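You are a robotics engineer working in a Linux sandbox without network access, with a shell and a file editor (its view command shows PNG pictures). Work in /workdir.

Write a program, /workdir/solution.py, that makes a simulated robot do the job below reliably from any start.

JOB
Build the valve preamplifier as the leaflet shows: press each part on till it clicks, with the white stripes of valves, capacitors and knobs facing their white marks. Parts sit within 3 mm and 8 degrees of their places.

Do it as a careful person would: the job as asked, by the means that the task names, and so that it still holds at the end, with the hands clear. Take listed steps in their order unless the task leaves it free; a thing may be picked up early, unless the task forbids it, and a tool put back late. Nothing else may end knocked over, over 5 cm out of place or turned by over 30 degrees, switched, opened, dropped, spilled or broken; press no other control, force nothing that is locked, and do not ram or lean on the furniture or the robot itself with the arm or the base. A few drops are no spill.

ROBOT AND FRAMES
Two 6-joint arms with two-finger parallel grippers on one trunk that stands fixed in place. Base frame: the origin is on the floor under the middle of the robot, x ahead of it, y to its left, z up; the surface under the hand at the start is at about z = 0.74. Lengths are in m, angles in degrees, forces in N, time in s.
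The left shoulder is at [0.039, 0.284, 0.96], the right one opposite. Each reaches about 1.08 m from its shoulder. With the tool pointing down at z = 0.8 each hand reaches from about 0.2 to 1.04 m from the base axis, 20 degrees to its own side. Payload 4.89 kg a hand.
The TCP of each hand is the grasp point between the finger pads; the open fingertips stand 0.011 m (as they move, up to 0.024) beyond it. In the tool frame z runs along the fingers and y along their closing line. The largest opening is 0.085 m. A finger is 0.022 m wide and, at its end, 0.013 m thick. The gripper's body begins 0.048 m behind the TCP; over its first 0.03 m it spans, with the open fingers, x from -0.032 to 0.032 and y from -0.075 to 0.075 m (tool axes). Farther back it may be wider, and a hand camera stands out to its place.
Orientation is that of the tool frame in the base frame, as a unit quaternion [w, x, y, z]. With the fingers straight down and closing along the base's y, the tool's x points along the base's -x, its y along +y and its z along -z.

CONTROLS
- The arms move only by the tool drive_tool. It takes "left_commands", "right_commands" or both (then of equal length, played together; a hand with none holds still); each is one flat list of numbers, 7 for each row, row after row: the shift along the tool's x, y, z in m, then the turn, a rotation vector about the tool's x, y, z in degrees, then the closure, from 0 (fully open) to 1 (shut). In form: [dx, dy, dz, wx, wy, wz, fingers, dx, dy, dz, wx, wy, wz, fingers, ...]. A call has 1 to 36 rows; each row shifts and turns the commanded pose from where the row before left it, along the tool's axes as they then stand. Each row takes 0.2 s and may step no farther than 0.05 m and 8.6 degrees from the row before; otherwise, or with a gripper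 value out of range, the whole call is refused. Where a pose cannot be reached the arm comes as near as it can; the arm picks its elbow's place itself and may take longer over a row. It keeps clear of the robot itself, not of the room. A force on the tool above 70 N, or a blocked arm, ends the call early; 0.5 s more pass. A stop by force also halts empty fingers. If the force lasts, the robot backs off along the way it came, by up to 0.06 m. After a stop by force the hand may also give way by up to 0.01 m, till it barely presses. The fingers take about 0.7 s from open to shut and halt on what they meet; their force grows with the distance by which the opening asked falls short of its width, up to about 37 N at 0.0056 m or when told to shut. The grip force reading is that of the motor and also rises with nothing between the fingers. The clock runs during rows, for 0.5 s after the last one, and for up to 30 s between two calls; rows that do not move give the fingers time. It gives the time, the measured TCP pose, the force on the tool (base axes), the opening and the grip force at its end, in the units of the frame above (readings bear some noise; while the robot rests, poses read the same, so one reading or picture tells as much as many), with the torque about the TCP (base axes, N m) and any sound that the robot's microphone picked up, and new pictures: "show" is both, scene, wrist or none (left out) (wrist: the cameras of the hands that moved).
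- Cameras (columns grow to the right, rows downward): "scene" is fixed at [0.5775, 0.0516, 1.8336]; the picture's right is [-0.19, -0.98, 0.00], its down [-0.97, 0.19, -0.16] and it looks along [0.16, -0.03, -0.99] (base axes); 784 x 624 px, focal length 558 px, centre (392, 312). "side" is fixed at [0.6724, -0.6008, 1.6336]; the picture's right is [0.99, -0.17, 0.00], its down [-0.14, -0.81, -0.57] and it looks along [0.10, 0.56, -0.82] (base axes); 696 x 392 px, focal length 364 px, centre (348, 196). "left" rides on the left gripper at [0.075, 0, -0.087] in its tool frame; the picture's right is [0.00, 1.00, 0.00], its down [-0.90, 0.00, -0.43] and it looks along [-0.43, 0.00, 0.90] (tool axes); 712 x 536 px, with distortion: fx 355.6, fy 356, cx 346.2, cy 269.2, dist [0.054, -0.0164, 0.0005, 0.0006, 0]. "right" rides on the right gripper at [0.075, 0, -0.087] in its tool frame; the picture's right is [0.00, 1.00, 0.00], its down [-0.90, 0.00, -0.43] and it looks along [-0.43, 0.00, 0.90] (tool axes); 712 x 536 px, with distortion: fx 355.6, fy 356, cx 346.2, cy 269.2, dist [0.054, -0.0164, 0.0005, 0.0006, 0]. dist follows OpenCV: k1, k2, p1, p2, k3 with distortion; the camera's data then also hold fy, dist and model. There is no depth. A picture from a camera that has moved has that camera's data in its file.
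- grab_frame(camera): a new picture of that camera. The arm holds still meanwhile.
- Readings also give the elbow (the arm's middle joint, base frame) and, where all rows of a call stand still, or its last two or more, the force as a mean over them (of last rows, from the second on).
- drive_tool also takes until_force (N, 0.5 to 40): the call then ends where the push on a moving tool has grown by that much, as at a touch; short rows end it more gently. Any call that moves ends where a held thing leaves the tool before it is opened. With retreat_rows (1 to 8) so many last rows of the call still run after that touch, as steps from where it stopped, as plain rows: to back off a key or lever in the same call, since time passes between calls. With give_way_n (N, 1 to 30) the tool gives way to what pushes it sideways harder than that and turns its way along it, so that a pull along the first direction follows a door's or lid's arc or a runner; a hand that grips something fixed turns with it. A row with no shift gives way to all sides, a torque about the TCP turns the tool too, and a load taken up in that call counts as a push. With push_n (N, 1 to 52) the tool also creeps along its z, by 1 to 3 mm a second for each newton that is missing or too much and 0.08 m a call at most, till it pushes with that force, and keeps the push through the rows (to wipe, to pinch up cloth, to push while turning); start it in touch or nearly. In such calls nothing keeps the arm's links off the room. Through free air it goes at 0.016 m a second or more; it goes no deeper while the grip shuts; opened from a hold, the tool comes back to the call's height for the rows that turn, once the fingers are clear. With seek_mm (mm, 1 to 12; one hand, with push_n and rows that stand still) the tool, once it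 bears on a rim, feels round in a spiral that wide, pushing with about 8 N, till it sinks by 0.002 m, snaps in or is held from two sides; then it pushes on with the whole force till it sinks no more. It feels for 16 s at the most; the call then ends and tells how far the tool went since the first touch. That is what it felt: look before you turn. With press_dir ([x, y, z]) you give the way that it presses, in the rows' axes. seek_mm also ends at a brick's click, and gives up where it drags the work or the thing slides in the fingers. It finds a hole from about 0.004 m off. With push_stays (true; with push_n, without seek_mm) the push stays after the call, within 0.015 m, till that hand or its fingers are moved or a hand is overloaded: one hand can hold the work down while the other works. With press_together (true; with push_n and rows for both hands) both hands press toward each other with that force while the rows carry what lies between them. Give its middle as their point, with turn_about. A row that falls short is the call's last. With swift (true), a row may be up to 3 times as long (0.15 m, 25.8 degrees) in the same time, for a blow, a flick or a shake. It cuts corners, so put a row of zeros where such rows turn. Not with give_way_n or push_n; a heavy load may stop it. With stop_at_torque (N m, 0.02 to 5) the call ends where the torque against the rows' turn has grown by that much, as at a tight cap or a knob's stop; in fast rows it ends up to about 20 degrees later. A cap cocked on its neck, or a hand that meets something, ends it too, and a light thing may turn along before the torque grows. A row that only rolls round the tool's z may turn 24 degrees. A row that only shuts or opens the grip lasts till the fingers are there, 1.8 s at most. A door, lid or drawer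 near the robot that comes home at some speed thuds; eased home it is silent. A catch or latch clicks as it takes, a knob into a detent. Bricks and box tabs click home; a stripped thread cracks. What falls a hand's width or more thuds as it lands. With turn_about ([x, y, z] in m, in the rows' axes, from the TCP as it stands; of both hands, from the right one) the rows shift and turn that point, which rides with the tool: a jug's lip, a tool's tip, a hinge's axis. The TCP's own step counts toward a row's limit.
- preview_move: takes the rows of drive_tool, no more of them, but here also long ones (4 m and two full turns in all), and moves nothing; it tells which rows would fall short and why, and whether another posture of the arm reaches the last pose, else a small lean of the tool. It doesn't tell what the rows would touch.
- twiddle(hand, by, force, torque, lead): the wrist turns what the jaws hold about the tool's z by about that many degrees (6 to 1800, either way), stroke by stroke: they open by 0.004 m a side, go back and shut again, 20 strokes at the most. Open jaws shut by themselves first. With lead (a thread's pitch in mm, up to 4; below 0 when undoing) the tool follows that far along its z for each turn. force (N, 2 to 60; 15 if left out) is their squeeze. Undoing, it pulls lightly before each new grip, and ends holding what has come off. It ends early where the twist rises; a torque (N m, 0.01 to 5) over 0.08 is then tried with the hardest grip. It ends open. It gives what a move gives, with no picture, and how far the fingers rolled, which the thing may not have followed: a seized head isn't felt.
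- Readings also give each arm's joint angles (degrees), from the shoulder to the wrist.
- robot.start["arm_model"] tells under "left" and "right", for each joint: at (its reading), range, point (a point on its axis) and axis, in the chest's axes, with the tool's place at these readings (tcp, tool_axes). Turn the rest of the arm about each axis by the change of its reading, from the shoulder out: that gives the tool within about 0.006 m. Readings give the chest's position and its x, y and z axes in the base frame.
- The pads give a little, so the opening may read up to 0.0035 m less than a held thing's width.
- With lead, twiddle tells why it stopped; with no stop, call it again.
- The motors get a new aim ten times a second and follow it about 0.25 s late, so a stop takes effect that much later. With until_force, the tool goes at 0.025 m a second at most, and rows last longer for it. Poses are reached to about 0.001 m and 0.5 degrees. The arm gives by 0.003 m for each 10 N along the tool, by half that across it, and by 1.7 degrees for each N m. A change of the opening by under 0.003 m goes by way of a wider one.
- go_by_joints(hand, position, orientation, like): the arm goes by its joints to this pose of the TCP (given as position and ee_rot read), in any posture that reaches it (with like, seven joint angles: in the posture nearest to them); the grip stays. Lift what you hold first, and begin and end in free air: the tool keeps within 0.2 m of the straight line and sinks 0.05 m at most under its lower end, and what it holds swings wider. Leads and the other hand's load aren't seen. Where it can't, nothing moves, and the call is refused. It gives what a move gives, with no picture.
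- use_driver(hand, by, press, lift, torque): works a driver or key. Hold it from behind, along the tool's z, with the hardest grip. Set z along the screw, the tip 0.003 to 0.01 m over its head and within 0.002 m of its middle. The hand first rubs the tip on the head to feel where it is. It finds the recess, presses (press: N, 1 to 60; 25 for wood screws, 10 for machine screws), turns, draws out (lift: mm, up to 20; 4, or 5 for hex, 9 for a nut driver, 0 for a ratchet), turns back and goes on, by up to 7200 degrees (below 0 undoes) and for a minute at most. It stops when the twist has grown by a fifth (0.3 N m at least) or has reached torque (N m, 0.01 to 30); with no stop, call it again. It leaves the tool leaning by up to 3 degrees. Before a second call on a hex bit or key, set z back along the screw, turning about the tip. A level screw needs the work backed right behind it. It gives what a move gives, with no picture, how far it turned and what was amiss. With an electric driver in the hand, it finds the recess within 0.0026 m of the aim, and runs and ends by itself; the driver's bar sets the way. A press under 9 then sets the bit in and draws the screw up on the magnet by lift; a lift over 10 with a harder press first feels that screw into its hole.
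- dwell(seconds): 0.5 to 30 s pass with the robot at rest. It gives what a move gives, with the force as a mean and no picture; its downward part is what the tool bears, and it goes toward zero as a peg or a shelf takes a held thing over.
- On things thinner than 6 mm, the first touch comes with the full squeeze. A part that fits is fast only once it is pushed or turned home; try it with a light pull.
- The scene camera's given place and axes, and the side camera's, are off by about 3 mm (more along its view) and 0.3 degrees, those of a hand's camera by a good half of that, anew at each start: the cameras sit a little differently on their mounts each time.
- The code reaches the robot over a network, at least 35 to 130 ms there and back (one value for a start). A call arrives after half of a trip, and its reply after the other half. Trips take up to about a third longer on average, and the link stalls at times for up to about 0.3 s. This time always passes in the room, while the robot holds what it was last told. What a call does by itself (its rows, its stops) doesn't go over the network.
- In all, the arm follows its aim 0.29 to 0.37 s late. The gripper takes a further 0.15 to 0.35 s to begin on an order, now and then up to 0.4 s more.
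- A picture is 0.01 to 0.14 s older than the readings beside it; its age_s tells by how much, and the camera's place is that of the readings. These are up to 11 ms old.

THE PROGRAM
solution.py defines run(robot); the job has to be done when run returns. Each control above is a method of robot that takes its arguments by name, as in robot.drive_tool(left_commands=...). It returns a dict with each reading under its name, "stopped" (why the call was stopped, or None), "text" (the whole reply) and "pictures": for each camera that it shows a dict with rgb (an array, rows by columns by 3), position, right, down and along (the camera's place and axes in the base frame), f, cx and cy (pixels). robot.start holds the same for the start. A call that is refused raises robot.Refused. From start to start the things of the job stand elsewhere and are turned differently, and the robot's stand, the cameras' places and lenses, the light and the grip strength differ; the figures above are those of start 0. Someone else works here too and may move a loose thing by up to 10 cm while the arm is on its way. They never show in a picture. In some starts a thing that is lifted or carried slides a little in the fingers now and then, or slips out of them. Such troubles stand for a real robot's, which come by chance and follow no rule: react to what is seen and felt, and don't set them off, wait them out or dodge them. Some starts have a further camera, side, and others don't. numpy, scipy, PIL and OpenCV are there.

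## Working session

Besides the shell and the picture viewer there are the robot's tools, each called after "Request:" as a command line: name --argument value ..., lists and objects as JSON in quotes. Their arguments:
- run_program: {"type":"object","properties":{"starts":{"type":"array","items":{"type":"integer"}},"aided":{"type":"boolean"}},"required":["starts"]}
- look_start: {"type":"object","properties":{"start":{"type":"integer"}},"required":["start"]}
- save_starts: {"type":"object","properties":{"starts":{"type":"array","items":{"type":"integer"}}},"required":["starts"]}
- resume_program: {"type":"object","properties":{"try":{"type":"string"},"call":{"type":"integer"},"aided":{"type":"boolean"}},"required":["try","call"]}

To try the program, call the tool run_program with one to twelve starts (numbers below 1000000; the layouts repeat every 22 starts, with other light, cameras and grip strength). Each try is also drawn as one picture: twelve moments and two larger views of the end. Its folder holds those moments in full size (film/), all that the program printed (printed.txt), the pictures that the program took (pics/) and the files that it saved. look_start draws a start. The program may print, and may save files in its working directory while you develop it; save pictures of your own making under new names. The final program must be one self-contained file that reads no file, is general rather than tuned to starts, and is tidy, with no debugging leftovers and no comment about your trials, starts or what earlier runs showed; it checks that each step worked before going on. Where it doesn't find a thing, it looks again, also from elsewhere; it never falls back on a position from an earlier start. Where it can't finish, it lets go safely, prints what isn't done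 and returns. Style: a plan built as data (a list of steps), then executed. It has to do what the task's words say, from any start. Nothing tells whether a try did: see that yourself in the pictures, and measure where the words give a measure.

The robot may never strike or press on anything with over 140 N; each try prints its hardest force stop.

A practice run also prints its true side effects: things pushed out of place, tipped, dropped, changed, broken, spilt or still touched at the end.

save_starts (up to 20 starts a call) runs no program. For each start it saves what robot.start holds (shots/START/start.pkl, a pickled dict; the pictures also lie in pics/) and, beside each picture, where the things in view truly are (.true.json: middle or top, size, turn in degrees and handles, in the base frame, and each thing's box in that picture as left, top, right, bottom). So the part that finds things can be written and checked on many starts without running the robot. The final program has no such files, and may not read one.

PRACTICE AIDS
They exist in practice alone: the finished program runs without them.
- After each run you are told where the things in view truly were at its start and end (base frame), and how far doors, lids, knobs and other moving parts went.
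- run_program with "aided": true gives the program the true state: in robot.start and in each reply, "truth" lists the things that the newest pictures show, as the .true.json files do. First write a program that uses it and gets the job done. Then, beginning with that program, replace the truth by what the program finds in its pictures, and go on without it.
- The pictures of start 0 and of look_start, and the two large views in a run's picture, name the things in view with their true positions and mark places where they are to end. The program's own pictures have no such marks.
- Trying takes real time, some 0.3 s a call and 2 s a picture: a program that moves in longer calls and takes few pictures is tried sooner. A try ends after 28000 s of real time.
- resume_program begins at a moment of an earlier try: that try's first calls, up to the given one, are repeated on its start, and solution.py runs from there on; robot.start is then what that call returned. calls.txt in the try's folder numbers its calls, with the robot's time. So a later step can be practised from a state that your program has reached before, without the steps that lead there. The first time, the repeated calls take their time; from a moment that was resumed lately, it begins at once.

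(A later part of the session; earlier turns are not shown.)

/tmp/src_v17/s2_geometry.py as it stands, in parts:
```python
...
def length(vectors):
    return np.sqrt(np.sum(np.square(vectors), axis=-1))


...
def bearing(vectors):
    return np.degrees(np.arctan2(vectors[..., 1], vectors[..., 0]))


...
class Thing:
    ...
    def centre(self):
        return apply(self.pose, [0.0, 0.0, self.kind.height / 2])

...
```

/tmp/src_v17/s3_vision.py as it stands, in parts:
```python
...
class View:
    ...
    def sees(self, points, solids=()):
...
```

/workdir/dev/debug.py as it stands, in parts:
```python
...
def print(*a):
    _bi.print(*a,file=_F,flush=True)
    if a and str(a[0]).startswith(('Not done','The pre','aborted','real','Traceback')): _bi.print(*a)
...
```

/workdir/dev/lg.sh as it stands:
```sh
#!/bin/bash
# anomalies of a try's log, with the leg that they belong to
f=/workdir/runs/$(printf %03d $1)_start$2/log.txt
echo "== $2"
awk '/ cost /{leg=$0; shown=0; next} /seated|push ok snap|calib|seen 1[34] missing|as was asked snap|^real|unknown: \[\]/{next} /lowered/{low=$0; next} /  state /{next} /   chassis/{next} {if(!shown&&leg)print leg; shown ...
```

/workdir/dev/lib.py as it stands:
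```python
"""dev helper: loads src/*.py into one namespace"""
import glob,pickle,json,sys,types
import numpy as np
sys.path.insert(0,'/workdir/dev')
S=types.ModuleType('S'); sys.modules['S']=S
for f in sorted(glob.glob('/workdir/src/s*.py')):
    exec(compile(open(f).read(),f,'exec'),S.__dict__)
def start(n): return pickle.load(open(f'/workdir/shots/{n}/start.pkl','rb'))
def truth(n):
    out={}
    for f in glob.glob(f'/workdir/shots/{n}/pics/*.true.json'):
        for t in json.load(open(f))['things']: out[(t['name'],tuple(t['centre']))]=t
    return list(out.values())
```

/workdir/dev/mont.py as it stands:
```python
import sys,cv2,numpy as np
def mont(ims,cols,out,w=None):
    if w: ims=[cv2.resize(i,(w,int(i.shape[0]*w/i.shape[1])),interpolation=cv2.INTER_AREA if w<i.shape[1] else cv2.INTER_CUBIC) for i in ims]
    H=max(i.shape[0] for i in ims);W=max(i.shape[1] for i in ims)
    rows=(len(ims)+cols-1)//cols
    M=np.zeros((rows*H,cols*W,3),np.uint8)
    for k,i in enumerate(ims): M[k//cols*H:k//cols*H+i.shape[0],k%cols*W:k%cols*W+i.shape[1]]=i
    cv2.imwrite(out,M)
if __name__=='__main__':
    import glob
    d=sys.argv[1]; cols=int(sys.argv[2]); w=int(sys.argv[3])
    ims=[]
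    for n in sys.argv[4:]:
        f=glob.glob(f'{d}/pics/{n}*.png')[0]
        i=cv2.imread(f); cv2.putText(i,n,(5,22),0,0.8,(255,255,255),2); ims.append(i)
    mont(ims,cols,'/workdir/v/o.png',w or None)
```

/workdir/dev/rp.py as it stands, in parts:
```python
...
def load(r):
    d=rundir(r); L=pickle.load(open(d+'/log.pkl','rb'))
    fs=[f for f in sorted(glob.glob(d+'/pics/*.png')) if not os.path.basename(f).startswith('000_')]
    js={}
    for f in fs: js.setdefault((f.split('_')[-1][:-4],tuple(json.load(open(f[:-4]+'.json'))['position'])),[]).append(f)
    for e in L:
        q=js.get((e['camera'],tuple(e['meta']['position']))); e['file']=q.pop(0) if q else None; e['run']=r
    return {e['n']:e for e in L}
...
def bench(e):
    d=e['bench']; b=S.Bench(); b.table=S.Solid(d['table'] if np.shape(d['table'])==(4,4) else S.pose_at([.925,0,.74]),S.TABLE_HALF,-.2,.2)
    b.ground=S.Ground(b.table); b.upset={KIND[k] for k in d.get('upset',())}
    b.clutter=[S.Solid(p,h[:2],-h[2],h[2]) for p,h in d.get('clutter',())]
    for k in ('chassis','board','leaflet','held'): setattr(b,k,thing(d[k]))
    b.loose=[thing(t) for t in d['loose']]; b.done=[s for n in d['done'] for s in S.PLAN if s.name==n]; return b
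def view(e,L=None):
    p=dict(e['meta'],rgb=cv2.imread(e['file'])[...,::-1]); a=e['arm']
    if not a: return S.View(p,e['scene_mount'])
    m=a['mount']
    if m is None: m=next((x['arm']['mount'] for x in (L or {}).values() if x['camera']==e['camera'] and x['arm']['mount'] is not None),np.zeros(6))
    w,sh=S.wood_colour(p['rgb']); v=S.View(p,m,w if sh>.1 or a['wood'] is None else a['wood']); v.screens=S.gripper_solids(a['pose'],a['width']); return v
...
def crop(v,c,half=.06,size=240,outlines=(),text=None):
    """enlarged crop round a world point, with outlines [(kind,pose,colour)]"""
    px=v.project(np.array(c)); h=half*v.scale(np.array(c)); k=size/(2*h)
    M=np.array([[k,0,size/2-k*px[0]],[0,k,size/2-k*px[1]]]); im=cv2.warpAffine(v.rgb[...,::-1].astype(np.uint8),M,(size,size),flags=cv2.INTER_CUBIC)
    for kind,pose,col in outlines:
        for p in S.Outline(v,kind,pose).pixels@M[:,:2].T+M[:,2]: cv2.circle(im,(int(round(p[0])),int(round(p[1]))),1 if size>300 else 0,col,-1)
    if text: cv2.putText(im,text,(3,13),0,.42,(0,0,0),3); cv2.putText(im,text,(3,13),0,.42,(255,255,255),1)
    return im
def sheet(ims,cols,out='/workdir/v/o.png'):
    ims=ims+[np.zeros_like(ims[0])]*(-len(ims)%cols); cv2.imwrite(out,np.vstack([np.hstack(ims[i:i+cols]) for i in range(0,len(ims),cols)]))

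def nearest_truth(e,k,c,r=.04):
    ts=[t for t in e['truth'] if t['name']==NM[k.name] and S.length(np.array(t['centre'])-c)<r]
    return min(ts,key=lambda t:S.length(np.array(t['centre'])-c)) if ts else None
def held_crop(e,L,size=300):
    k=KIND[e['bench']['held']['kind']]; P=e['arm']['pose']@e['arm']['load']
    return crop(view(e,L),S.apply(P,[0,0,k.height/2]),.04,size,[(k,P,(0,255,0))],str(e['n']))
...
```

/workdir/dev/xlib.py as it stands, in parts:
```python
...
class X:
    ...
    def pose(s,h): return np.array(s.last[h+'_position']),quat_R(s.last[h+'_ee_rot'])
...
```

Request:
run_program --starts '[190,191,192,193,194,195,196,197,198,199,200,182]' --aided true

```text
start 190: the program ran to its end; ended at 863 s after 322 calls; force stops 0; side effects: none; picture: runs/024_start190/film.png
truly, at the start (base frame, m): preamp chassis middle [0.793, 0.035, 0.774], turned -89.0 degrees; valve middle [0.644, 0.17, 0.78], turned 82.0 degrees; valve shield middle [1.088, -0.217, 0.774], turned 23.0 degrees; valve middle [0.696, 0.416, 0.78], turned 121.0 degrees; valve shield middle [0.868, -0.197, 0.774], turned -153.0 degrees; valve middle [0.634, 0.304, 0.78], turned 3.0 degrees; valve shield middle [0.701, -0.216, 0.774], turned -145.0 degrees; transformer middle [0.835, 0.404, 0.774], turned -168.0 degrees; transformer middle [0.946, 0.049, 0.774], turned -103.0 degrees; capacitor middle [0.635, 0.046, 0.754], turned -20.0 degrees; capacitor middle [0.939, 0.157, 0.754], turned 20.0 degrees; large knob middle [0.708, -0.312, 0.75], turned -52.0 degrees; small knob middle [0.665, -0.067, 0.75], turned -61.0 degrees; small knob middle [0.951, -0.122, 0.75], turned 131.0 degrees; large knob middle [0.98, -0.054, 0.75], turned -18.0 degrees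; valve board middle [0.81, 0.27, 0.748], turned -90.0 degrees
truly, at the end (base frame, m): preamp chassis middle [0.793, 0.035, 0.774], turned -89.0 degrees; valve middle [0.845, 0.036, 0.838], turned -89.0 degrees; valve shield middle [0.846, -0.022, 0.828], turned 68.0 degrees; valve middle [0.844, 0.094, 0.838], turned -90.0 degrees; valve shield middle [0.845, 0.036, 0.828], turned -94.0 degrees; valve middle [0.846, -0.022, 0.838], turned -91.0 degrees; valve shield middle [0.844, 0.094, 0.828], turned -174.0 degrees; transformer middle [0.843, 0.154, 0.832], turned 91.0 degrees; transformer middle [0.847, -0.082, 0.832], turned 91.0 degrees; capacitor middle [0.79, -0.053, 0.824], turned -89.0 degrees; capacitor middle [0.787, 0.123, 0.824], turned -89.0 degrees; large knob middle [0.735, 0.146, 0.807], turned -89.0 degrees; small knob middle [0.736, 0.074, 0.807], turned -90.0 degrees; small knob middle [0.737, -0.006, 0.807], turned -89.0 degrees; large knob middle [0.739, -0.078, 0.807], turned -89.0 degrees
The preamplifier is built.
real 1637 in robot calls 1305 pictures 69

start 191: the program ran to its end; ended at 884 s after 346 calls; force stops 0; side effects: none; picture: runs/024_start191/film.png
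truly, at the start (base frame, m): preamp chassis middle [0.8, 0.07, 0.774], turned -90.0 degrees; valve middle [0.674, 0.044, 0.78], turned 80.0 degrees; valve shield middle [0.666, -0.018, 0.774], turned 163.0 degrees; valve middle [0.653, 0.206, 0.78], turned -139.0 degrees; valve shield middle [0.937, -0.306, 0.774], turned -178.0 degrees; valve middle [0.937, 0.131, 0.78], turned 20.0 degrees; valve shield middle [0.963, 0.033, 0.774], turned 145.0 degrees; transformer middle [1.003, 0.187, 0.774], turned -102.0 degrees; transformer middle [0.918, 0.284, 0.779], turned -96.0 degrees; capacitor middle [0.923, 0.439, 0.754], turned -111.0 degrees; capacitor middle [0.732, 0.441, 0.754], turned 127.0 degrees; large knob middle [0.903, -0.153, 0.75], turned 90.0 degrees; small knob middle [0.835, -0.366, 0.75], turned 56.0 degrees; small knob middle [0.786, -0.194, 0.75], turned -103.0 degrees; large knob middle [0.716, -0.355, 0.75], turned 61.0 degrees; valve board middle [0.81, 0.32, 0.748], turned -90.0 degrees
truly, at the end (base frame, m): preamp chassis middle [0.8, 0.069, 0.774], turned -90.0 degrees; valve middle [0.852, 0.01, 0.838], turned -90.0 degrees; valve shield middle [0.852, 0.069, 0.828], turned 148.0 degrees; valve middle [0.852, 0.069, 0.838], turned -89.0 degrees; valve shield middle [0.852, 0.011, 0.828], turned -118.0 degrees; valve middle [0.852, 0.128, 0.838], turned -90.0 degrees; valve shield middle [0.852, 0.127, 0.828], turned 146.0 degrees; transformer middle [0.852, 0.187, 0.832], turned -90.0 degrees; transformer middle [0.852, -0.048, 0.832], turned -90.0 degrees; capacitor middle [0.796, -0.019, 0.824], turned -90.0 degrees; capacitor middle [0.796, 0.157, 0.824], turned -90.0 degrees; large knob middle [0.744, -0.042, 0.807], turned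 -89.0 degrees; small knob middle [0.744, 0.03, 0.807], turned -91.0 degrees; small knob middle [0.744, 0.11, 0.807], turned -90.0 degrees; large knob middle [0.744, 0.182, 0.807], turned -90.0 degrees
The preamplifier is built.
real 1578 in robot calls 1280 pictures 69

start 192: the program ran to its end; ended at 1012 s after 409 calls; force stops 0; side effects: none; picture: runs/024_start192/film.png
truly, at the start (base frame, m): preamp chassis middle [0.838, -0.093, 0.774], turned -89.0 degrees; valve middle [0.754, 0.279, 0.78], turned 67.0 degrees; valve shield middle [0.769, -0.344, 0.774], turned -113.0 degrees; valve middle [0.664, -0.029, 0.78], turned -99.0 degrees; valve shield middle [0.814, -0.491, 0.774], turned -180.0 degrees; valve middle [0.684, -0.092, 0.78], turned 3.0 degrees; valve shield middle [0.922, -0.44, 0.774], turned 34.0 degrees; transformer middle [0.821, 0.336, 0.774], turned 51.0 degrees; transformer middle [0.997, 0.161, 0.774], turned -47.0 degrees; capacitor middle [0.67, 0.058, 0.754], turned 63.0 degrees; capacitor middle [0.97, -0.074, 0.754], turned 21.0 degrees; large knob middle [0.706, -0.414, 0.75], turned -68.0 degrees; small knob middle [0.979, -0.002, 0.75], turned -132.0 degrees; small knob middle [0.675, -0.305, 0.75], turned -73.0 degrees; large knob middle [0.697, -0.169, 0.75], turned 45.0 degrees; valve board middle [0.81, 0.17, 0.748], turned -90.0 degrees
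truly, at the end (base frame, m): preamp chassis middle [0.838, -0.093, 0.774], turned -89.0 degrees; valve middle [0.891, -0.15, 0.838], turned -89.0 degrees; valve shield middle [0.891, -0.15, 0.828], turned -52.0 degrees; valve middle [0.89, -0.093, 0.838], turned -89.0 degrees; valve shield middle [0.89, -0.092, 0.828], turned -104.0 degrees; valve middle [0.889, -0.034, 0.838], turned -88.0 degrees; valve shield middle [0.889, -0.034, 0.828], turned 109.0 degrees; transformer middle [0.888, 0.027, 0.832], turned -89.0 degrees; transformer middle [0.892, -0.211, 0.832], turned 91.0 degrees; capacitor middle [0.832, -0.005, 0.824], turned -89.0 degrees; capacitor middle [0.836, -0.181, 0.824], turned -89.0 degrees; large knob middle [0.78, 0.018, 0.807], turned -89.0 degrees; small knob middle [0.783, -0.134, 0.807], turned -90.0 degrees; small knob middle [0.781, -0.054, 0.807], turned -89.0 degrees; large knob middle [0.784, -0.206, 0.807], turned -88.0 degrees
The preamplifier is built.
real 1755 in robot calls 1448 pictures 82

start 193: the program ran to its end; ended at 871 s after 356 calls; force stops 0; side effects: none; picture: runs/024_start193/film.png
truly, at the start (base frame, m): preamp chassis middle [0.864, -0.037, 0.774], turned 176.0 degrees; valve middle [0.769, 0.1, 0.78], turned 179.0 degrees; valve shield middle [0.934, -0.244, 0.774], turned -62.0 degrees; valve middle [0.961, 0.109, 0.78], turned -125.0 degrees; valve shield middle [1.11, -0.318, 0.774], turned -33.0 degrees; valve middle [1.04, 0.299, 0.78], turned 26.0 degrees; valve shield middle [0.919, -0.373, 0.774], turned 135.0 degrees; transformer middle [0.823, 0.381, 0.774], turned 158.0 degrees; transformer middle [0.844, 0.107, 0.774], turned -77.0 degrees; capacitor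 middle [0.734, 0.385, 0.754], turned -122.0 degrees; capacitor middle [0.962, 0.315, 0.758], turned 40.0 degrees; large knob middle [0.773, -0.367, 0.75], turned -49.0 degrees; small knob middle [0.854, -0.244, 0.75], turned -48.0 degrees; small knob middle [0.863, -0.192, 0.75], turned -19.0 degrees; large knob middle [0.74, -0.192, 0.75], turned 156.0 degrees; valve board middle [0.86, 0.22, 0.748], turned -90.0 degrees
truly, at the end (base frame, m): preamp chassis middle [0.864, -0.037, 0.774], turned 176.0 degrees; valve middle [0.859, -0.088, 0.838], turned 176.0 degrees; valve shield middle [0.86, -0.088, 0.828], turned -53.0 degrees; valve middle [0.917, -0.093, 0.838], turned 175.0 degrees; valve shield middle [0.802, -0.084, 0.828], turned -23.0 degrees; valve middle [0.802, -0.084, 0.838], turned 175.0 degrees; valve shield middle [0.918, -0.093, 0.828], turned 145.0 degrees; transformer middle [0.977, -0.098, 0.832], turned -4.0 degrees; transformer middle [0.742, -0.08, 0.832], turned -4.0 degrees; capacitor middle [0.952, -0.04, 0.824], turned 176.0 degrees; capacitor middle [0.776, -0.026, 0.824], turned 176.0 degrees; large knob middle [0.756, 0.028, 0.807], turned 175.0 degrees; small knob middle [0.908, 0.016, 0.807], turned 176.0 degrees; small knob middle [0.828, 0.022, 0.807], turned 175.0 degrees; large knob middle [0.98, 0.011, 0.807], turned 176.0 degrees
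The preamplifier is built.
real 1530 in robot calls 1282 pictures 67

start 194: the program ran to its end; ended at 886 s after 330 calls; force stops 0; side effects: none; picture: runs/024_start194/film.png
truly, at the start (base frame, m): preamp chassis middle [0.866, -0.148, 0.774], turned -94.0 degrees; valve middle [0.675, -0.104, 0.78], turned 160.0 degrees; valve shield middle [0.728, -0.355, 0.774], turned -29.0 degrees; valve middle [0.692, 0.019, 0.78], turned 62.0 degrees; valve shield middle [0.94, -0.412, 0.774], turned 1.0 degrees; valve middle [1.04, -0.077, 0.78], turned 104.0 degrees; valve shield middle [0.825, -0.435, 0.774], turned -66.0 degrees; transformer middle [0.929, 0.146, 0.779], turned -90.0 degrees; transformer middle [1.019, -0.159, 0.774], turned 99.0 degrees; capacitor middle [0.964, 0.318, 0.754], turned 131.0 degrees; capacitor middle [0.786, 0.289, 0.754], turned 101.0 degrees; large knob middle [0.719, -0.268, 0.75], turned -151.0 degrees; small knob middle [0.828, -0.522, 0.75], turned -55.0 degrees; small knob middle [1.01, -0.251, 0.75], turned 86.0 degrees; large knob middle [0.702, -0.188, 0.75], turned -14.0 degrees; valve board middle [0.879, 0.117, 0.748], turned -98.0 degrees
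truly, at the end (base frame, m): preamp chassis middle [0.866, -0.148, 0.774], turned -94.0 degrees; valve middle [0.922, -0.093, 0.838], turned -94.0 degrees; valve shield middle [0.922, -0.094, 0.828], turned 27.0 degrees; valve middle [0.913, -0.21, 0.838], turned -95.0 degrees; valve shield middle [0.913, -0.21, 0.828], turned 73.0 degrees; valve middle [0.917, -0.152, 0.838], turned -95.0 degrees; valve shield middle [0.917, -0.152, 0.828], turned 6.0 degrees; transformer middle [0.926, -0.034, 0.832], turned -94.0 degrees; transformer middle [0.908, -0.27, 0.832], turned -94.0 degrees; capacitor middle [0.855, -0.236, 0.824], turned -94.0 degrees; capacitor middle [0.868, -0.06, 0.824], turned -94.0 degrees; large knob middle [0.801, -0.256, 0.807], turned -94.0 degrees; small knob middle [0.813, -0.104, 0.807], turned -95.0 degrees; small knob middle [0.807, -0.184, 0.807], turned -95.0 degrees; large knob middle [0.818, -0.032, 0.807], turned -94.0 degrees
The preamplifier is built.
real 1567 in robot calls 1278 pictures 70

start 195: the program ran to its end; ended at 922 s after 378 calls; force stops 0; side effects: none; picture: runs/024_start195/film.png
truly, at the start (base frame, m): preamp chassis middle [0.8, -0.13, 0.774], turned -90.0 degrees; valve middle [0.919, 0.279, 0.78], turned 109.0 degrees; valve shield middle [0.729, -0.377, 0.774], turned 175.0 degrees; valve middle [0.652, 0.152, 0.78], turned -169.0 degrees; valve shield middle [0.896, -0.453, 0.774], turned -131.0 degrees; valve middle [0.677, 0.28, 0.78], turned 129.0 degrees; valve shield middle [0.777, -0.493, 0.774], turned -106.0 degrees; transformer middle [0.872, 0.172, 0.779], turned -79.0 degrees; transformer middle [0.942, -0.238, 0.774], turned 148.0 degrees; capacitor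 middle [0.92, -0.006, 0.753], turned 160.0 degrees; capacitor middle [0.759, 0.247, 0.754], turned -83.0 degrees; large knob middle [0.655, -0.171, 0.75], turned 78.0 degrees; small knob middle [0.989, -0.338, 0.75], turned -95.0 degrees; small knob middle [0.685, -0.459, 0.75], turned -44.0 degrees; large knob middle [0.811, -0.379, 0.75], turned 62.0 degrees; valve board middle [0.828, 0.134, 0.748], turned -87.0 degrees
truly, at the end (base frame, m): preamp chassis middle [0.8, -0.13, 0.774], turned -90.0 degrees; valve middle [0.852, -0.188, 0.838], turned -91.0 degrees; valve shield middle [0.852, -0.188, 0.828], turned -124.0 degrees; valve middle [0.852, -0.072, 0.838], turned -90.0 degrees; valve shield middle [0.852, -0.072, 0.828], turned -71.0 degrees; valve middle [0.852, -0.13, 0.838], turned -89.0 degrees; valve shield middle [0.852, -0.13, 0.828], turned -46.0 degrees; transformer middle [0.852, -0.012, 0.832], turned -90.0 degrees; transformer middle [0.852, -0.248, 0.832], turned 90.0 degrees; capacitor middle [0.796, -0.218, 0.824], turned -90.0 degrees; capacitor middle [0.795, -0.042, 0.824], turned -90.0 degrees; large knob middle [0.744, -0.242, 0.807], turned -90.0 degrees; small knob middle [0.744, -0.17, 0.807], turned -90.0 degrees; small knob middle [0.744, -0.09, 0.807], turned -89.0 degrees; large knob middle [0.744, -0.018, 0.807], turned -90.0 degrees
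The preamplifier is built.
real 1695 in robot calls 1301 pictures 76

start 196: the program ran to its end; ended at 1182 s after 433 calls; force stops 0; side effects: none; picture: runs/024_start196/film.png
truly, at the start (base frame, m): preamp chassis middle [0.843, 0.062, 0.774], turned -90.0 degrees; valve middle [0.63, 0.249, 0.78], turned -160.0 degrees; valve shield middle [0.8, -0.188, 0.774], turned 101.0 degrees; valve middle [0.893, 0.473, 0.78], turned -24.0 degrees; valve shield middle [1.005, -0.28, 0.774], turned -25.0 degrees; valve middle [0.718, 0.485, 0.78], turned 49.0 degrees; valve shield middle [0.721, -0.149, 0.774], turned -28.0 degrees; transformer middle [0.887, 0.355, 0.779], turned -84.0 degrees; transformer middle [0.997, 0.044, 0.774], turned 53.0 degrees; capacitor middle [0.679, 0.416, 0.754], turned 104.0 degrees; capacitor middle [0.967, 0.17, 0.754], turned -169.0 degrees; large knob middle [1.026, -0.172, 0.75], turned -117.0 degrees; small knob middle [0.672, 0.047, 0.75], turned 27.0 degrees; small knob middle [0.757, -0.256, 0.75], turned 179.0 degrees; large knob middle [0.651, -0.127, 0.75], turned -172.0 degrees; valve board middle [0.841, 0.32, 0.748], turned -92.0 degrees
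truly, at the end (base frame, m): preamp chassis middle [0.843, 0.062, 0.774], turned -90.0 degrees; valve middle [0.895, 0.004, 0.838], turned -89.0 degrees; valve shield middle [0.895, 0.12, 0.828], turned 70.0 degrees; valve middle [0.894, 0.062, 0.838], turned -90.0 degrees; valve shield middle [0.895, 0.004, 0.828], turned 35.0 degrees; valve middle [0.895, 0.12, 0.838], turned -90.0 degrees; valve shield middle [0.895, 0.062, 0.828], turned -60.0 degrees; transformer middle [0.895, 0.181, 0.832], turned 90.0 degrees; transformer middle [0.894, -0.055, 0.832], turned 90.0 degrees; capacitor middle [0.839, -0.026, 0.824], turned -90.0 degrees; capacitor middle [0.839, 0.15, 0.824], turned -90.0 degrees; large knob middle [0.786, -0.05, 0.807], turned -90.0 degrees; small knob middle [0.787, 0.102, 0.807], turned -90.0 degrees; small knob middle [0.787, 0.022, 0.807], turned -89.0 degrees; large knob middle [0.787, 0.174, 0.807], turned -90.0 degrees
The preamplifier is built.
real 2033 in robot calls 1642 pictures 90

start 197: the program ran to its end; ended at 1224 s after 446 calls; force stops 0; side effects: none; picture: runs/024_start197/film.png
truly, at the start (base frame, m): preamp chassis middle [0.835, -0.039, 0.774], turned 34.0 degrees; valve middle [0.634, 0.267, 0.78], turned 111.0 degrees; valve shield middle [0.917, -0.265, 0.774], turned -78.0 degrees; valve middle [0.914, 0.338, 0.78], turned 20.0 degrees; valve shield middle [0.721, -0.257, 0.774], turned -154.0 degrees; valve middle [0.631, 0.203, 0.78], turned 110.0 degrees; valve shield middle [0.861, -0.406, 0.774], turned 14.0 degrees; transformer middle [0.987, 0.184, 0.774], turned -83.0 degrees; transformer middle [0.918, 0.184, 0.779], turned -96.0 degrees; capacitor middle [0.644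, 0.374, 0.754], turned -101.0 degrees; capacitor middle [0.714, 0.344, 0.754], turned 77.0 degrees; large knob middle [0.648, -0.243, 0.75], turned 12.0 degrees; small knob middle [0.822, -0.232, 0.75], turned 153.0 degrees; small knob middle [0.628, -0.131, 0.75], turned 109.0 degrees; large knob middle [0.747, -0.365, 0.75], turned -145.0 degrees; valve board middle [0.81, 0.22, 0.748], turned -90.0 degrees
truly, at the end (base frame, m): preamp chassis middle [0.836, -0.039, 0.774], turned 34.0 degrees; valve middle [0.855, 0.036, 0.838], turned 34.0 degrees; valve shield middle [0.807, 0.004, 0.828], turned -60.0 degrees; valve middle [0.807, 0.004, 0.838], turned 34.0 degrees; valve shield middle [0.759, -0.028, 0.828], turned -137.0 degrees; valve middle [0.758, -0.029, 0.838], turned 34.0 degrees; valve shield middle [0.855, 0.037, 0.828], turned 47.0 degrees; transformer middle [0.708, -0.062, 0.832], turned 34.0 degrees; transformer middle [0.905, 0.07, 0.832], turned 34.0 degrees; capacitor middle [0.765, -0.091, 0.824], turned 34.0 degrees; capacitor middle [0.911, 0.007, 0.824], turned 34.0 degrees; large knob middle [0.774, -0.148, 0.807], turned 34.0 degrees; small knob middle [0.9, -0.063, 0.807], turned 33.0 degrees; small knob middle [0.834, -0.108, 0.807], turned 34.0 degrees; large knob middle [0.96, -0.023, 0.807], turned 34.0 degrees
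The preamplifier is built.
real 2197 in robot calls 1797 pictures 91

start 198: the program ran to its end; ended at 903 s after 314 calls; force stops 0; side effects: none; picture: runs/024_start198/film.png
truly, at the start (base frame, m): preamp chassis middle [0.809, -0.051, 0.774], turned -90.0 degrees; valve middle [0.658, 0.09, 0.78], turned 4.0 degrees; valve shield middle [0.959, -0.128, 0.774], turned 29.0 degrees; valve middle [0.627, 0.238, 0.78], turned -76.0 degrees; valve shield middle [0.821, -0.421, 0.774], turned 77.0 degrees; valve middle [0.987, 0.023, 0.78], turned 98.0 degrees; valve shield middle [0.793, -0.283, 0.774], turned -43.0 degrees; transformer middle [0.822, 0.392, 0.774], turned -134.0 degrees; transformer middle [1.016, 0.273, 0.774], turned -116.0 degrees; capacitor middle [0.8, 0.341, 0.754], turned 106.0 degrees; capacitor middle [0.77, 0.254, 0.771], turned -61.0 degrees; large knob middle [0.957, -0.232, 0.75], turned 116.0 degrees; small knob middle [0.686, 0.012, 0.75], turned 82.0 degrees; small knob middle [0.7, -0.357, 0.75], turned 82.0 degrees; large knob middle [0.641, -0.173, 0.75], turned 81.0 degrees; valve board middle [0.805, 0.218, 0.748], turned -91.0 degrees
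truly, at the end (base frame, m): preamp chassis middle [0.808, -0.051, 0.774], turned -90.0 degrees; valve middle [0.861, 0.006, 0.838], turned -90.0 degrees; valve shield middle [0.86, -0.11, 0.828], turned 60.0 degrees; valve middle [0.86, -0.052, 0.838], turned -90.0 degrees; valve shield middle [0.861, 0.006, 0.828], turned 151.0 degrees; valve middle [0.86, -0.109, 0.838], turned -90.0 degrees; valve shield middle [0.86, -0.052, 0.828], turned 15.0 degrees; transformer middle [0.861, 0.066, 0.832], turned 90.0 degrees; transformer middle [0.859, -0.169, 0.832], turned -90.0 degrees; capacitor middle [0.804, -0.139, 0.824], turned -90.0 degrees; capacitor middle [0.805, 0.037, 0.824], turned -90.0 degrees; large knob middle [0.752, -0.163, 0.807], turned -90.0 degrees; small knob middle [0.752, -0.091, 0.807], turned -90.0 degrees; small knob middle [0.753, -0.011, 0.807], turned -89.0 degrees; large knob middle [0.753, 0.061, 0.807], turned -91.0 degrees
The preamplifier is built.
real 1609 in robot calls 1283 pictures 75

start 199: the program ran to its end; ended at 887 s after 324 calls; force stops 0; side effects: none; picture: runs/024_start199/film.png
truly, at the start (base frame, m): preamp chassis middle [0.8, 0.07, 0.774], turned -90.0 degrees; valve middle [0.759, 0.469, 0.78], turned 38.0 degrees; valve shield middle [0.802, -0.261, 0.774], turned 87.0 degrees; valve middle [0.763, 0.284, 0.785], turned -117.0 degrees; valve shield middle [0.923, -0.327, 0.774], turned -145.0 degrees; valve middle [0.656, 0.006, 0.78], turned 119.0 degrees; valve shield middle [0.953, 0.069, 0.774], turned 165.0 degrees; transformer middle [0.845, 0.354, 0.779], turned -84.0 degrees; transformer middle [0.662, 0.206, 0.774], turned -96.0 degrees; capacitor middle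 [0.907, 0.509, 0.754], turned 148.0 degrees; capacitor middle [0.674, 0.14, 0.754], turned 133.0 degrees; large knob middle [0.672, -0.145, 0.75], turned 96.0 degrees; small knob middle [0.669, -0.22, 0.75], turned 166.0 degrees; small knob middle [0.9, -0.191, 0.75], turned -71.0 degrees; large knob middle [0.938, -0.032, 0.75], turned 88.0 degrees; valve board middle [0.799, 0.319, 0.748], turned -92.0 degrees
truly, at the end (base frame, m): preamp chassis middle [0.8, 0.07, 0.774], turned -90.0 degrees; valve middle [0.852, 0.128, 0.838], turned -90.0 degrees; valve shield middle [0.852, 0.069, 0.828], turned 148.0 degrees; valve middle [0.852, 0.07, 0.838], turned -89.0 degrees; valve shield middle [0.852, 0.127, 0.828], turned -72.0 degrees; valve middle [0.852, 0.011, 0.838], turned -91.0 degrees; valve shield middle [0.852, 0.011, 0.828], turned 105.0 degrees; transformer middle [0.852, 0.187, 0.832], turned -90.0 degrees; transformer middle [0.851, -0.049, 0.832], turned -90.0 degrees; capacitor middle [0.796, 0.158, 0.824], turned -90.0 degrees; capacitor middle [0.796, -0.019, 0.824], turned -90.0 degrees; large knob middle [0.744, 0.182, 0.807], turned -90.0 degrees; small knob middle [0.744, 0.03, 0.807], turned -91.0 degrees; small knob middle [0.744, 0.11, 0.807], turned -90.0 degrees; large knob middle [0.744, -0.042, 0.807], turned -90.0 degrees
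The preamplifier is built.
real 1590 in robot calls 1256 pictures 66

start 200: the program ran to its end; ended at 877 s after 306 calls; force stops 0; side effects: none; picture: runs/024_start200/film.png
truly, at the start (base frame, m): preamp chassis middle [0.831, 0.078, 0.774], turned 180.0 degrees; valve middle [0.809, 0.447, 0.78], turned 133.0 degrees; valve shield middle [0.832, -0.29, 0.774], turned -118.0 degrees; valve middle [0.849, 0.211, 0.78], turned 22.0 degrees; valve shield middle [0.85, -0.125, 0.774], turned 154.0 degrees; valve middle [0.633, 0.298, 0.78], turned 54.0 degrees; valve shield middle [0.894, -0.214, 0.774], turned -71.0 degrees; transformer middle [0.661, 0.216, 0.774], turned -14.0 degrees; transformer middle [1.088, 0.223, 0.774], turned -12.0 degrees; capacitor middle [0.621, 0.112, 0.754], turned -21.0 degrees; capacitor middle [0.805, 0.194, 0.754], turned -111.0 degrees; large knob middle [0.964, -0.094, 0.75], turned -35.0 degrees; small knob middle [0.642, 0.06, 0.75], turned 57.0 degrees; small knob middle [0.773, -0.055, 0.75], turned -41.0 degrees; large knob middle [0.671, -0.154, 0.75], turned 57.0 degrees; valve board middle [0.81, 0.32, 0.748], turned -90.0 degrees
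truly, at the end (base frame, m): preamp chassis middle [0.831, 0.078, 0.774], turned 180.0 degrees; valve middle [0.831, 0.026, 0.838], turned 180.0 degrees; valve shield middle [0.831, 0.026, 0.828], turned -103.0 degrees; valve middle [0.773, 0.026, 0.838], turned 179.0 degrees; valve shield middle [0.889, 0.026, 0.828], turned 169.0 degrees; valve middle [0.889, 0.026, 0.838], turned 179.0 degrees; valve shield middle [0.773, 0.026, 0.828], turned -42.0 degrees; transformer middle [0.948, 0.026, 0.832], turned 180.0 degrees; transformer middle [0.712, 0.027, 0.832], turned 0.0 degrees; capacitor middle [0.743, 0.083, 0.824], turned 180.0 degrees; capacitor middle [0.919, 0.082, 0.824], turned 180.0 degrees; large knob middle [0.719, 0.135, 0.807], turned -180.0 degrees; small knob middle [0.791, 0.134, 0.807], turned -180.0 degrees; small knob middle [0.871, 0.134, 0.807], turned -180.0 degrees; large knob middle [0.943, 0.134, 0.807], turned -180.0 degrees
The preamplifier is built.
real 1724 in robot calls 1293 pictures 63

start 182: the program ran to its end; ended at 1039 s after 384 calls; force stops 0; side effects: none; picture: runs/024_start182/film.png
truly, at the start (base frame, m): preamp chassis middle [0.85, -0.03, 0.774], turned -90.0 degrees; valve middle [0.997, 0.002, 0.78], turned -126.0 degrees; valve shield middle [0.714, -0.107, 0.774], turned 90.0 degrees; valve middle [0.769, 0.342, 0.78], turned -111.0 degrees; valve shield middle [0.769, -0.241, 0.774], turned -18.0 degrees; valve middle [0.841, 0.351, 0.78], turned -6.0 degrees; valve shield middle [0.873, -0.401, 0.774], turned -107.0 degrees; transformer middle [0.939, 0.379, 0.774], turned -100.0 degrees; transformer middle [1.0, -0.133, 0.774], turned 171.0 degrees; capacitor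 middle [0.677, 0.107, 0.753], turned 83.0 degrees; capacitor middle [0.715, 0.029, 0.753], turned -99.0 degrees; large knob middle [0.681, -0.346, 0.75], turned 172.0 degrees; small knob middle [0.728, -0.006, 0.75], turned -169.0 degrees; small knob middle [0.694, -0.204, 0.75], turned 160.0 degrees; large knob middle [1.066, -0.277, 0.75], turned 117.0 degrees; valve board middle [0.86, 0.22, 0.748], turned -90.0 degrees
truly, at the end (base frame, m): preamp chassis middle [0.85, -0.03, 0.774], turned -90.0 degrees; valve middle [0.901, -0.031, 0.838], turned -91.0 degrees; valve shield middle [0.902, 0.028, 0.828], turned 78.0 degrees; valve middle [0.901, -0.088, 0.838], turned -91.0 degrees; valve shield middle [0.902, -0.03, 0.828], turned 42.0 degrees; valve middle [0.901, 0.028, 0.838], turned -90.0 degrees; valve shield middle [0.902, -0.088, 0.828], turned -32.0 degrees; transformer middle [0.902, 0.088, 0.832], turned 90.0 degrees; transformer middle [0.901, -0.149, 0.832], turned -90.0 degrees; capacitor middle [0.846, 0.058, 0.824], turned -90.0 degrees; capacitor middle [0.846, -0.118, 0.824], turned -90.0 degrees; large knob middle [0.794, 0.082, 0.807], turned -90.0 degrees; small knob middle [0.794, 0.01, 0.807], turned -91.0 degrees; small knob middle [0.794, -0.07, 0.807], turned -90.0 degrees; large knob middle [0.794, -0.142, 0.807], turned -90.0 degrees
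The preamplifier is built.
real 1833 in robot calls 1486 pictures 75
```

```bash
cd /workdir; for s in 190 191 192 193 194 195 196 197 198 199 200 182; do W=150 dev/lg.sh 24 $s 40 | grep -v "The preamp\|knob LEVEL.*seat cost"; done
```

```text
== 190
 55 153 prepared; unknown: [('capacitor[0.632, 0.042, 0.753]L', True, False), ('valve[0.633, 0.305, 0.786]', True, False)]
== 191
183 491 transformer OUTPUT: yellow transformer[0.918, 0.285, 0.785] left tilt 30 h 44 w 37 seat cost 0.8
197 521 lowered 14.8 err[-0.0, 1.0, 4.0] yaw-0 tilt0/4
198 528 l push ok F [0.3, -0.7, 3.1] w 0.038 [-0.0025, 0.003, -0.007]
199 529 bore down 20.0 depth 7.9 went [-0.6, -2.1, -5.6] [-1.2 -4.8 -2. ] True True
229 612 right capacitor: capacitor[0.93, 0.438, 0.753]L left tilt 120 h 9 w 26 to [0.759, -0.274, 0.753]L cost 10.9
226 605 lowered 8.8 err[1.0, 0.0, -0.0] yaw1 tilt0/0
Setback: the capacitor has left the fingers
237 636 l the held thing left the tool F [0.7, 0.2, 0.1] w 0.0
239 640 seen +capacitor[0.95, 0.469, 0.753]L
== 192
 41 114 prepared; unknown: [('valve[0.753, 0.278, 0.786]', True, False)]
266 686 right capacitor: capacitor[0.747, -0.565, 0.753]L right tilt 60 h 33 w 26 seat cost 5.4
272 703 r thud F [-0.1, -0.5, -0.3] w 0.0
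Setback: the capacitor has left the fingers
273 704 r the held thing left the tool F [0.3, 0.7, 0.1] w 0.0
275 708 seen +capacitor[0.823, -0.526, 0.753]L
331 840 knob TREBLE: red knob[0.758, 0.425, 0.75] left tilt 15 h 32 w 26 seat cost 0.6
327 834 lowered 10.3 err[-1.0, 1.0, -1.0] yaw-0 tilt1/1
Setback: the red knob has left the fingers
339 858 l the held thing left the tool F [0.6, -0.3, 0.0] w 0.0001
341 861 seen +red knob[0.759, 0.468, 0.75]
== 193
 51 162 prepared; unknown: [('capacitor[0.73, 0.389, 0.753]L', True, False), ('capacitor[0.963, 0.312, 0.76]L', True, False)]
== 194
 43 125 prepared; unknown: [('capacitor[0.791, 0.289, 0.753]L', True, False), ('valve[1.039, -0.076, 0.786]', True, False)]
== 195
 30 80 board lost
 36 97 board lost
 49 129 prepared; unknown: [('valve[0.651, 0.152, 0.786]', True, False)]
 49 129 valve V2: capacitor[0.917, -0.011, 0.753]L right tilt 84 h 16 w 53 to [0.868, -0.57, 0.753]L cost 18.3
 54 173 r the held thing left the tool F [0.4, -0.3, -0.5] w 0.0
Setback: the capacitor has left the fingers
 57 180 seen +capacitor[0.923, 0.004, 0.753]L
344 849 knob GAIN: black knob[0.811, -0.378, 0.75] right tilt 0 h 32 w 34 seat cost 0.7
353 870 turned in hand 14.5
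== 196
 54 164 prepared; unknown: [('capacitor[0.684, 0.416, 0.753]L', True, False), ('capacitor[0.965, 0.174, 0.753]L', True, False), ('valve[0.629, 0.248, 
265 754 right capacitor: capacitor[0.684, 0.416, 0.753]L left tilt 45 h 38 w 26 to [0.736, 0.357, 0.756] cost 7.8
262 745 lowered 10.5 err[-1.0, 0.0, -1.0] yaw1 tilt0/0
Setback: did not get down to the capacitor
278 786 right capacitor: capacitor[0.684, 0.416, 0.753]L left tilt 45 h 38 w 26 to [0.736, 0.357, 0.756] cost 11.8
Setback: the capacitor has left the fingers
287 815 l the held thing left the tool F [0.3, -0.2, -0.5] w 0.0
289 818 seen +capacitor[0.768, 0.475, 0.753]L
345 970 knob TREBLE: red knob[0.757, -0.257, 0.75] right tilt 0 h 32 w 26 seat cost 0.4
353 991 r the held thing left the tool thud F [-0.3, -1.5, -0.9] w 0.0
Setback: the right arm was stopped on its way
356 997 seen +red knob[0.679, -0.309, 0.75]
394 1093 knob GAIN: black knob[0.65, -0.127, 0.75] left tilt 0 h 32 w 34 seat cost 0.4
403 1119 turned in hand -8.2
== 197
 47 134 valve V1: valve[0.63, 0.204, 0.786] right tilt 0 h 50 w 30 seat cost 0.4
 60 170 lowered 6.6 err[0.0, -0.0, 0.0] yaw-2 tilt0/0
 61 179 r push ok F [-0.1, 0.2, 0.0] w 0.0281 [-0.0013, -0.0029, -0.0051]
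 62 180 bore down 20.0 depth 1.3 went [-0.3, -0.5, -0.8] [2. 1.2 0. ] True True
163 435 left capacitor: capacitor[0.708, 0.345, 0.753]L right tilt 60 h 33 w 26 seat cost 5.3
175 473 lowered 10.7 err[0.0, -0.0, 0.0] yaw-54 tilt0/0
176 491 r push F [4.0, -0.9, 8.7] w 0.027 [-0.0019, -0.0055, -0.0001]
178 493 draw out 0.0045 True [-0.3 -0.5 -0.7]
181 497 lowered 10.6 notruth
182 514 r push F [1.3, -1.8, 6.2] w 0.027 [-0.0026, -0.0053, -0.0002]
184 517 draw out 0.0046 True [-0.4 -0.3 -1.2]
187 521 lowered 10.6 notruth
188 537 r push ok F [-0.2, 1.4, 2.3] w 0.0263 [-0.0013, 0.0058, -0.0093]
189 538 bore down 20.0 depth 2.1 went [0.2, 0.0, 0.0] [-1.9 -0.1 1.4] False True
192 559 r push pop F [-2.4, -0.1, 7.3] w 0.0002 [0.0019, 0.0014, 0.0]
194 562 draw out 0.015 True [-0.3 -0.1 0.4]
198 568 lowered -0.5 notruth
Setback: left capacitor did not click
201 574 seen +capacitor[0.754, -0.081, 0.822]L
Setback: no grip brings a capacitor to its seat
226 656 left capacitor: capacitor[0.763, -0.064, 0.808]L right tilt 94 h 15 w 53 to [0.758, -0.293, 0.753]L cost 25.3
230 693 r snap F [-18.9, -6.0, 5.1] w 0.0265
Setback: did not close on the capacitor
Setback: no grip brings a capacitor to its seat
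310 912 left capacitor: capacitor[0.701, 0.254, 0.777] left tilt 0 h 35 w 26 seat cost 0.4
324 954 LOOSENED ['left capacitor']
Setback: a part popped loose; pressing on again: left capacitor
324 954 left capacitor: capacitor[0.765, -0.092, 0.83] left tilt 0 h 35 w 26 seat cost 0.2
334 974 l pop F [-0.5, 0.1, -0.8] w 0.0271
334 974 draw out 0.015 True [-0.5 0.1 -0.8]
== 198
 63 186 prepared; unknown: [('capacitor[0.805, 0.342, 0.755]L', True, False), ('green transformer[0.827, 0.399, 0.772]L', False, True), ('black knob[0
== 199
 49 142 prepared; unknown: [('capacitor[0.68, 0.143, 0.753]L', True, False)]
168 469 transformer OUTPUT: yellow transformer[0.662, 0.205, 0.78] right tilt 15 h 44 w 37 seat cost 0.3
179 502 lowered 5.5 err[-0.0, -1.0, -0.0] yaw180 tilt0/0
180 511 r push ok F [-0.8, 0.3, 0.4] w 0.038 [-0.0023, -0.0008, -0.0046]
181 512 bore down 20.0 depth 0.6 went [-0.4, 0.2, -0.8] [ 1. 2.2 -0.4] True True
== 200
 44 122 prepared; unknown: [('capacitor[0.618, 0.108, 0.753]L', True, False)]
165 524 transformer OUTPUT: yellow transformer[1.087, 0.224, 0.78] left tilt 45 h 42 w 37 seat cost 0.6
178 557 lowered 10.7 err[-1.0, 0.0, 1.0] yaw180 tilt0/2
179 574 l push F [16.9, 4.1, 4.6] w 0.038 [0.0007, -0.0005, -0.0039]
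180 576 bore down 20.0 depth 3.3 went [-0.4, 0.0, -2.2] [0.8 0.5 1.4] True True
== 182
 53 152 prepared; unknown: [('valve[0.997, 0.002, 0.786]', True, False)]
 86 244 valve V2: valve[0.812, 0.455, 0.786] left tilt 30 h 49 w 30 seat cost 0.6
 99 277 lowered 10.3 err[-1.0, -0.0, -0.0] yaw0 tilt0/1
100 294 l push F [4.7, 7.2, 7.7] w 0.028 [0.0008, -0.0003, -0.002]
102 297 draw out 0.0065 True [0.6 0.4 2.4]
105 300 lowered 10.0 notruth
106 311 l push ok F [0.8, 0.0, 1.5] w 0.028 [0.0028, -0.0008, -0.0017]
107 313 bore down 20.0 depth 8.3 went [-0.2, -0.1, -3.3] [-2.2 -1.2 -4.5] False True
143 418 shield V2: shield[0.713, -0.108, 0.774] right tilt 15 h 62 w 44 seat cost 0.2
140 405 lowered 7.3 err[-1.0, -1.0, -0.0] yaw2 tilt0/0
Setback: did not get down to the shield
150 440 seen -shield[0.713, -0.108, 0.774] +shield[0.717, -0.166, 0.774]
165 485 shield V1: shield[0.71, -0.162, 0.774] left tilt 15 h 62 w 44 seat cost 0.3
172 510 l the held thing left the tool F [0.0, -0.6, 0.3] w 0.0002
Setback: the shield has left the fingers
175 517 seen +shield[0.697, -0.169, 0.774]
```

```bash
cd /workdir; dev/dv <<'E'
from rp import *
ims=[]
for r,lo,hi,xy in (((24,197),120,175,(.708,.345)),((22,167),200,244,(.671,.254))):
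    L=load(r); k=S.CAPACITOR; row=[]
    for n,e in L.items():
        if n>hi or not e['arm'] or not e['file']: continue
        b=bench(e); v=None
        if b.held and b.held.kind is k and n>hi-4:
            row.append(held_crop(e,L,300)); t=nearest_truth(e,k,(e['arm']['pose']@e['arm']['load'])[:3,3]); print(r,n,'held',t and (t['centre'],t['yaw'],t['tilt']),e['arm']['width']); continue
        ps=[p for p in b.loose if p.kind is k and S.length(p.centre[:2]-xy)<.04]
        if not ps or S.length(ps[0].centre-e['meta']['position'])>.3: continue
        p=ps[0]; v=view(e,L)
        if not v.sees(p.centre[None])[0]: continue
        t=nearest_truth(e,k,p.centre)
        print(r,n,e['by'][-2],'bel',p.centre.round(4),'axis %.0f'%S.bearing(p.pose[:3,2]),'stripe elev',p.pose[:3,0].round(2),p.knows_face,'truth',t and (t['centre'],t['yaw'],t['tilt']))
        im=crop(v,p.centre,.04,300,[(k,p.pose,(0,255,0))],str(n)); row.append(im)
    ims+=([np.zeros_like(row[0])]*5+row)[-5:]
sheet(ims,5)
E
```

```text
(24, 197) 18 inspect bel [0.7077 0.3441 0.7532] axis 165 stripe elev [-0.  0. -1.] False truth ([0.714, 0.344, 0.754], 77.0, 90)
(24, 197) 20 inspect bel [0.7077 0.3446 0.7532] axis 167 stripe elev [-0.  0. -1.] False truth ([0.714, 0.344, 0.754], 77.0, 90)
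(24, 197) 22 inspect bel [0.7075 0.345  0.7532] axis 167 stripe elev [0.1  0.43 0.9 ] True truth ([0.714, 0.344, 0.754], 77.0, 90)
(24, 197) 66 approach bel [0.7079 0.3449 0.7532] axis 167 stripe elev [0.1  0.43 0.9 ] True truth ([0.714, 0.344, 0.754], 77.0, 90)
(24, 197) 166 approach bel [0.7082 0.3448 0.7532] axis 167 stripe elev [0.1  0.43 0.9 ] True truth ([0.714, 0.344, 0.754], 77.0, 90)
(22, 167) 18 inspect bel [0.6755 0.2575 0.7532] axis 0 stripe elev [ 0.  0. -1.] False truth ([0.679, 0.255, 0.754], -89.0, 90)
(22, 167) 65 deliver bel [0.6709 0.2551 0.7532] axis -179 stripe elev [-0.    0.35  0.94] True truth ([0.679, 0.255, 0.754], -89.0, 90)
(22, 167) 76 inspect bel [0.6713 0.2549 0.7532] axis -179 stripe elev [-0.    0.35  0.94] True truth ([0.679, 0.255, 0.754], -89.0, 90)
(22, 167) 92 approach bel [0.6714 0.2546 0.7532] axis -179 stripe elev [-0.01  0.49  0.87] True truth ([0.679, 0.255, 0.754], -89.0, 90)
(22, 167) 164 deliver bel [0.6717 0.2547 0.7532] axis -179 stripe elev [-0.01  0.49  0.87] True truth ([0.679, 0.255, 0.754], -89.0, 90)
(22, 167) 197 approach bel [0.6715 0.2545 0.7532] axis -179 stripe elev [-0.01  0.49  0.87] True truth ([0.679, 0.255, 0.754], -89.0, 90)
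(22, 167) 217 deliver bel [0.6716 0.2543 0.7532] axis -179 stripe elev [-0.01  0.49  0.87] True truth ([0.679, 0.255, 0.754], -89.0, 90)
(22, 167) 224 approach bel [0.6716 0.2543 0.7532] axis -179 stripe elev [-0.01  0.49  0.87] True truth ([0.679, 0.255, 0.754], -89.0, 90)
(22, 167) 237 approach bel [0.6714 0.2544 0.7532] axis -179 stripe elev [-0.01  0.49  0.87] True truth ([0.679, 0.255, 0.754], -89.0, 90)
(22, 167) 242 held ([0.728, -0.101, 0.921], -107.0, 22) 0.0267
```

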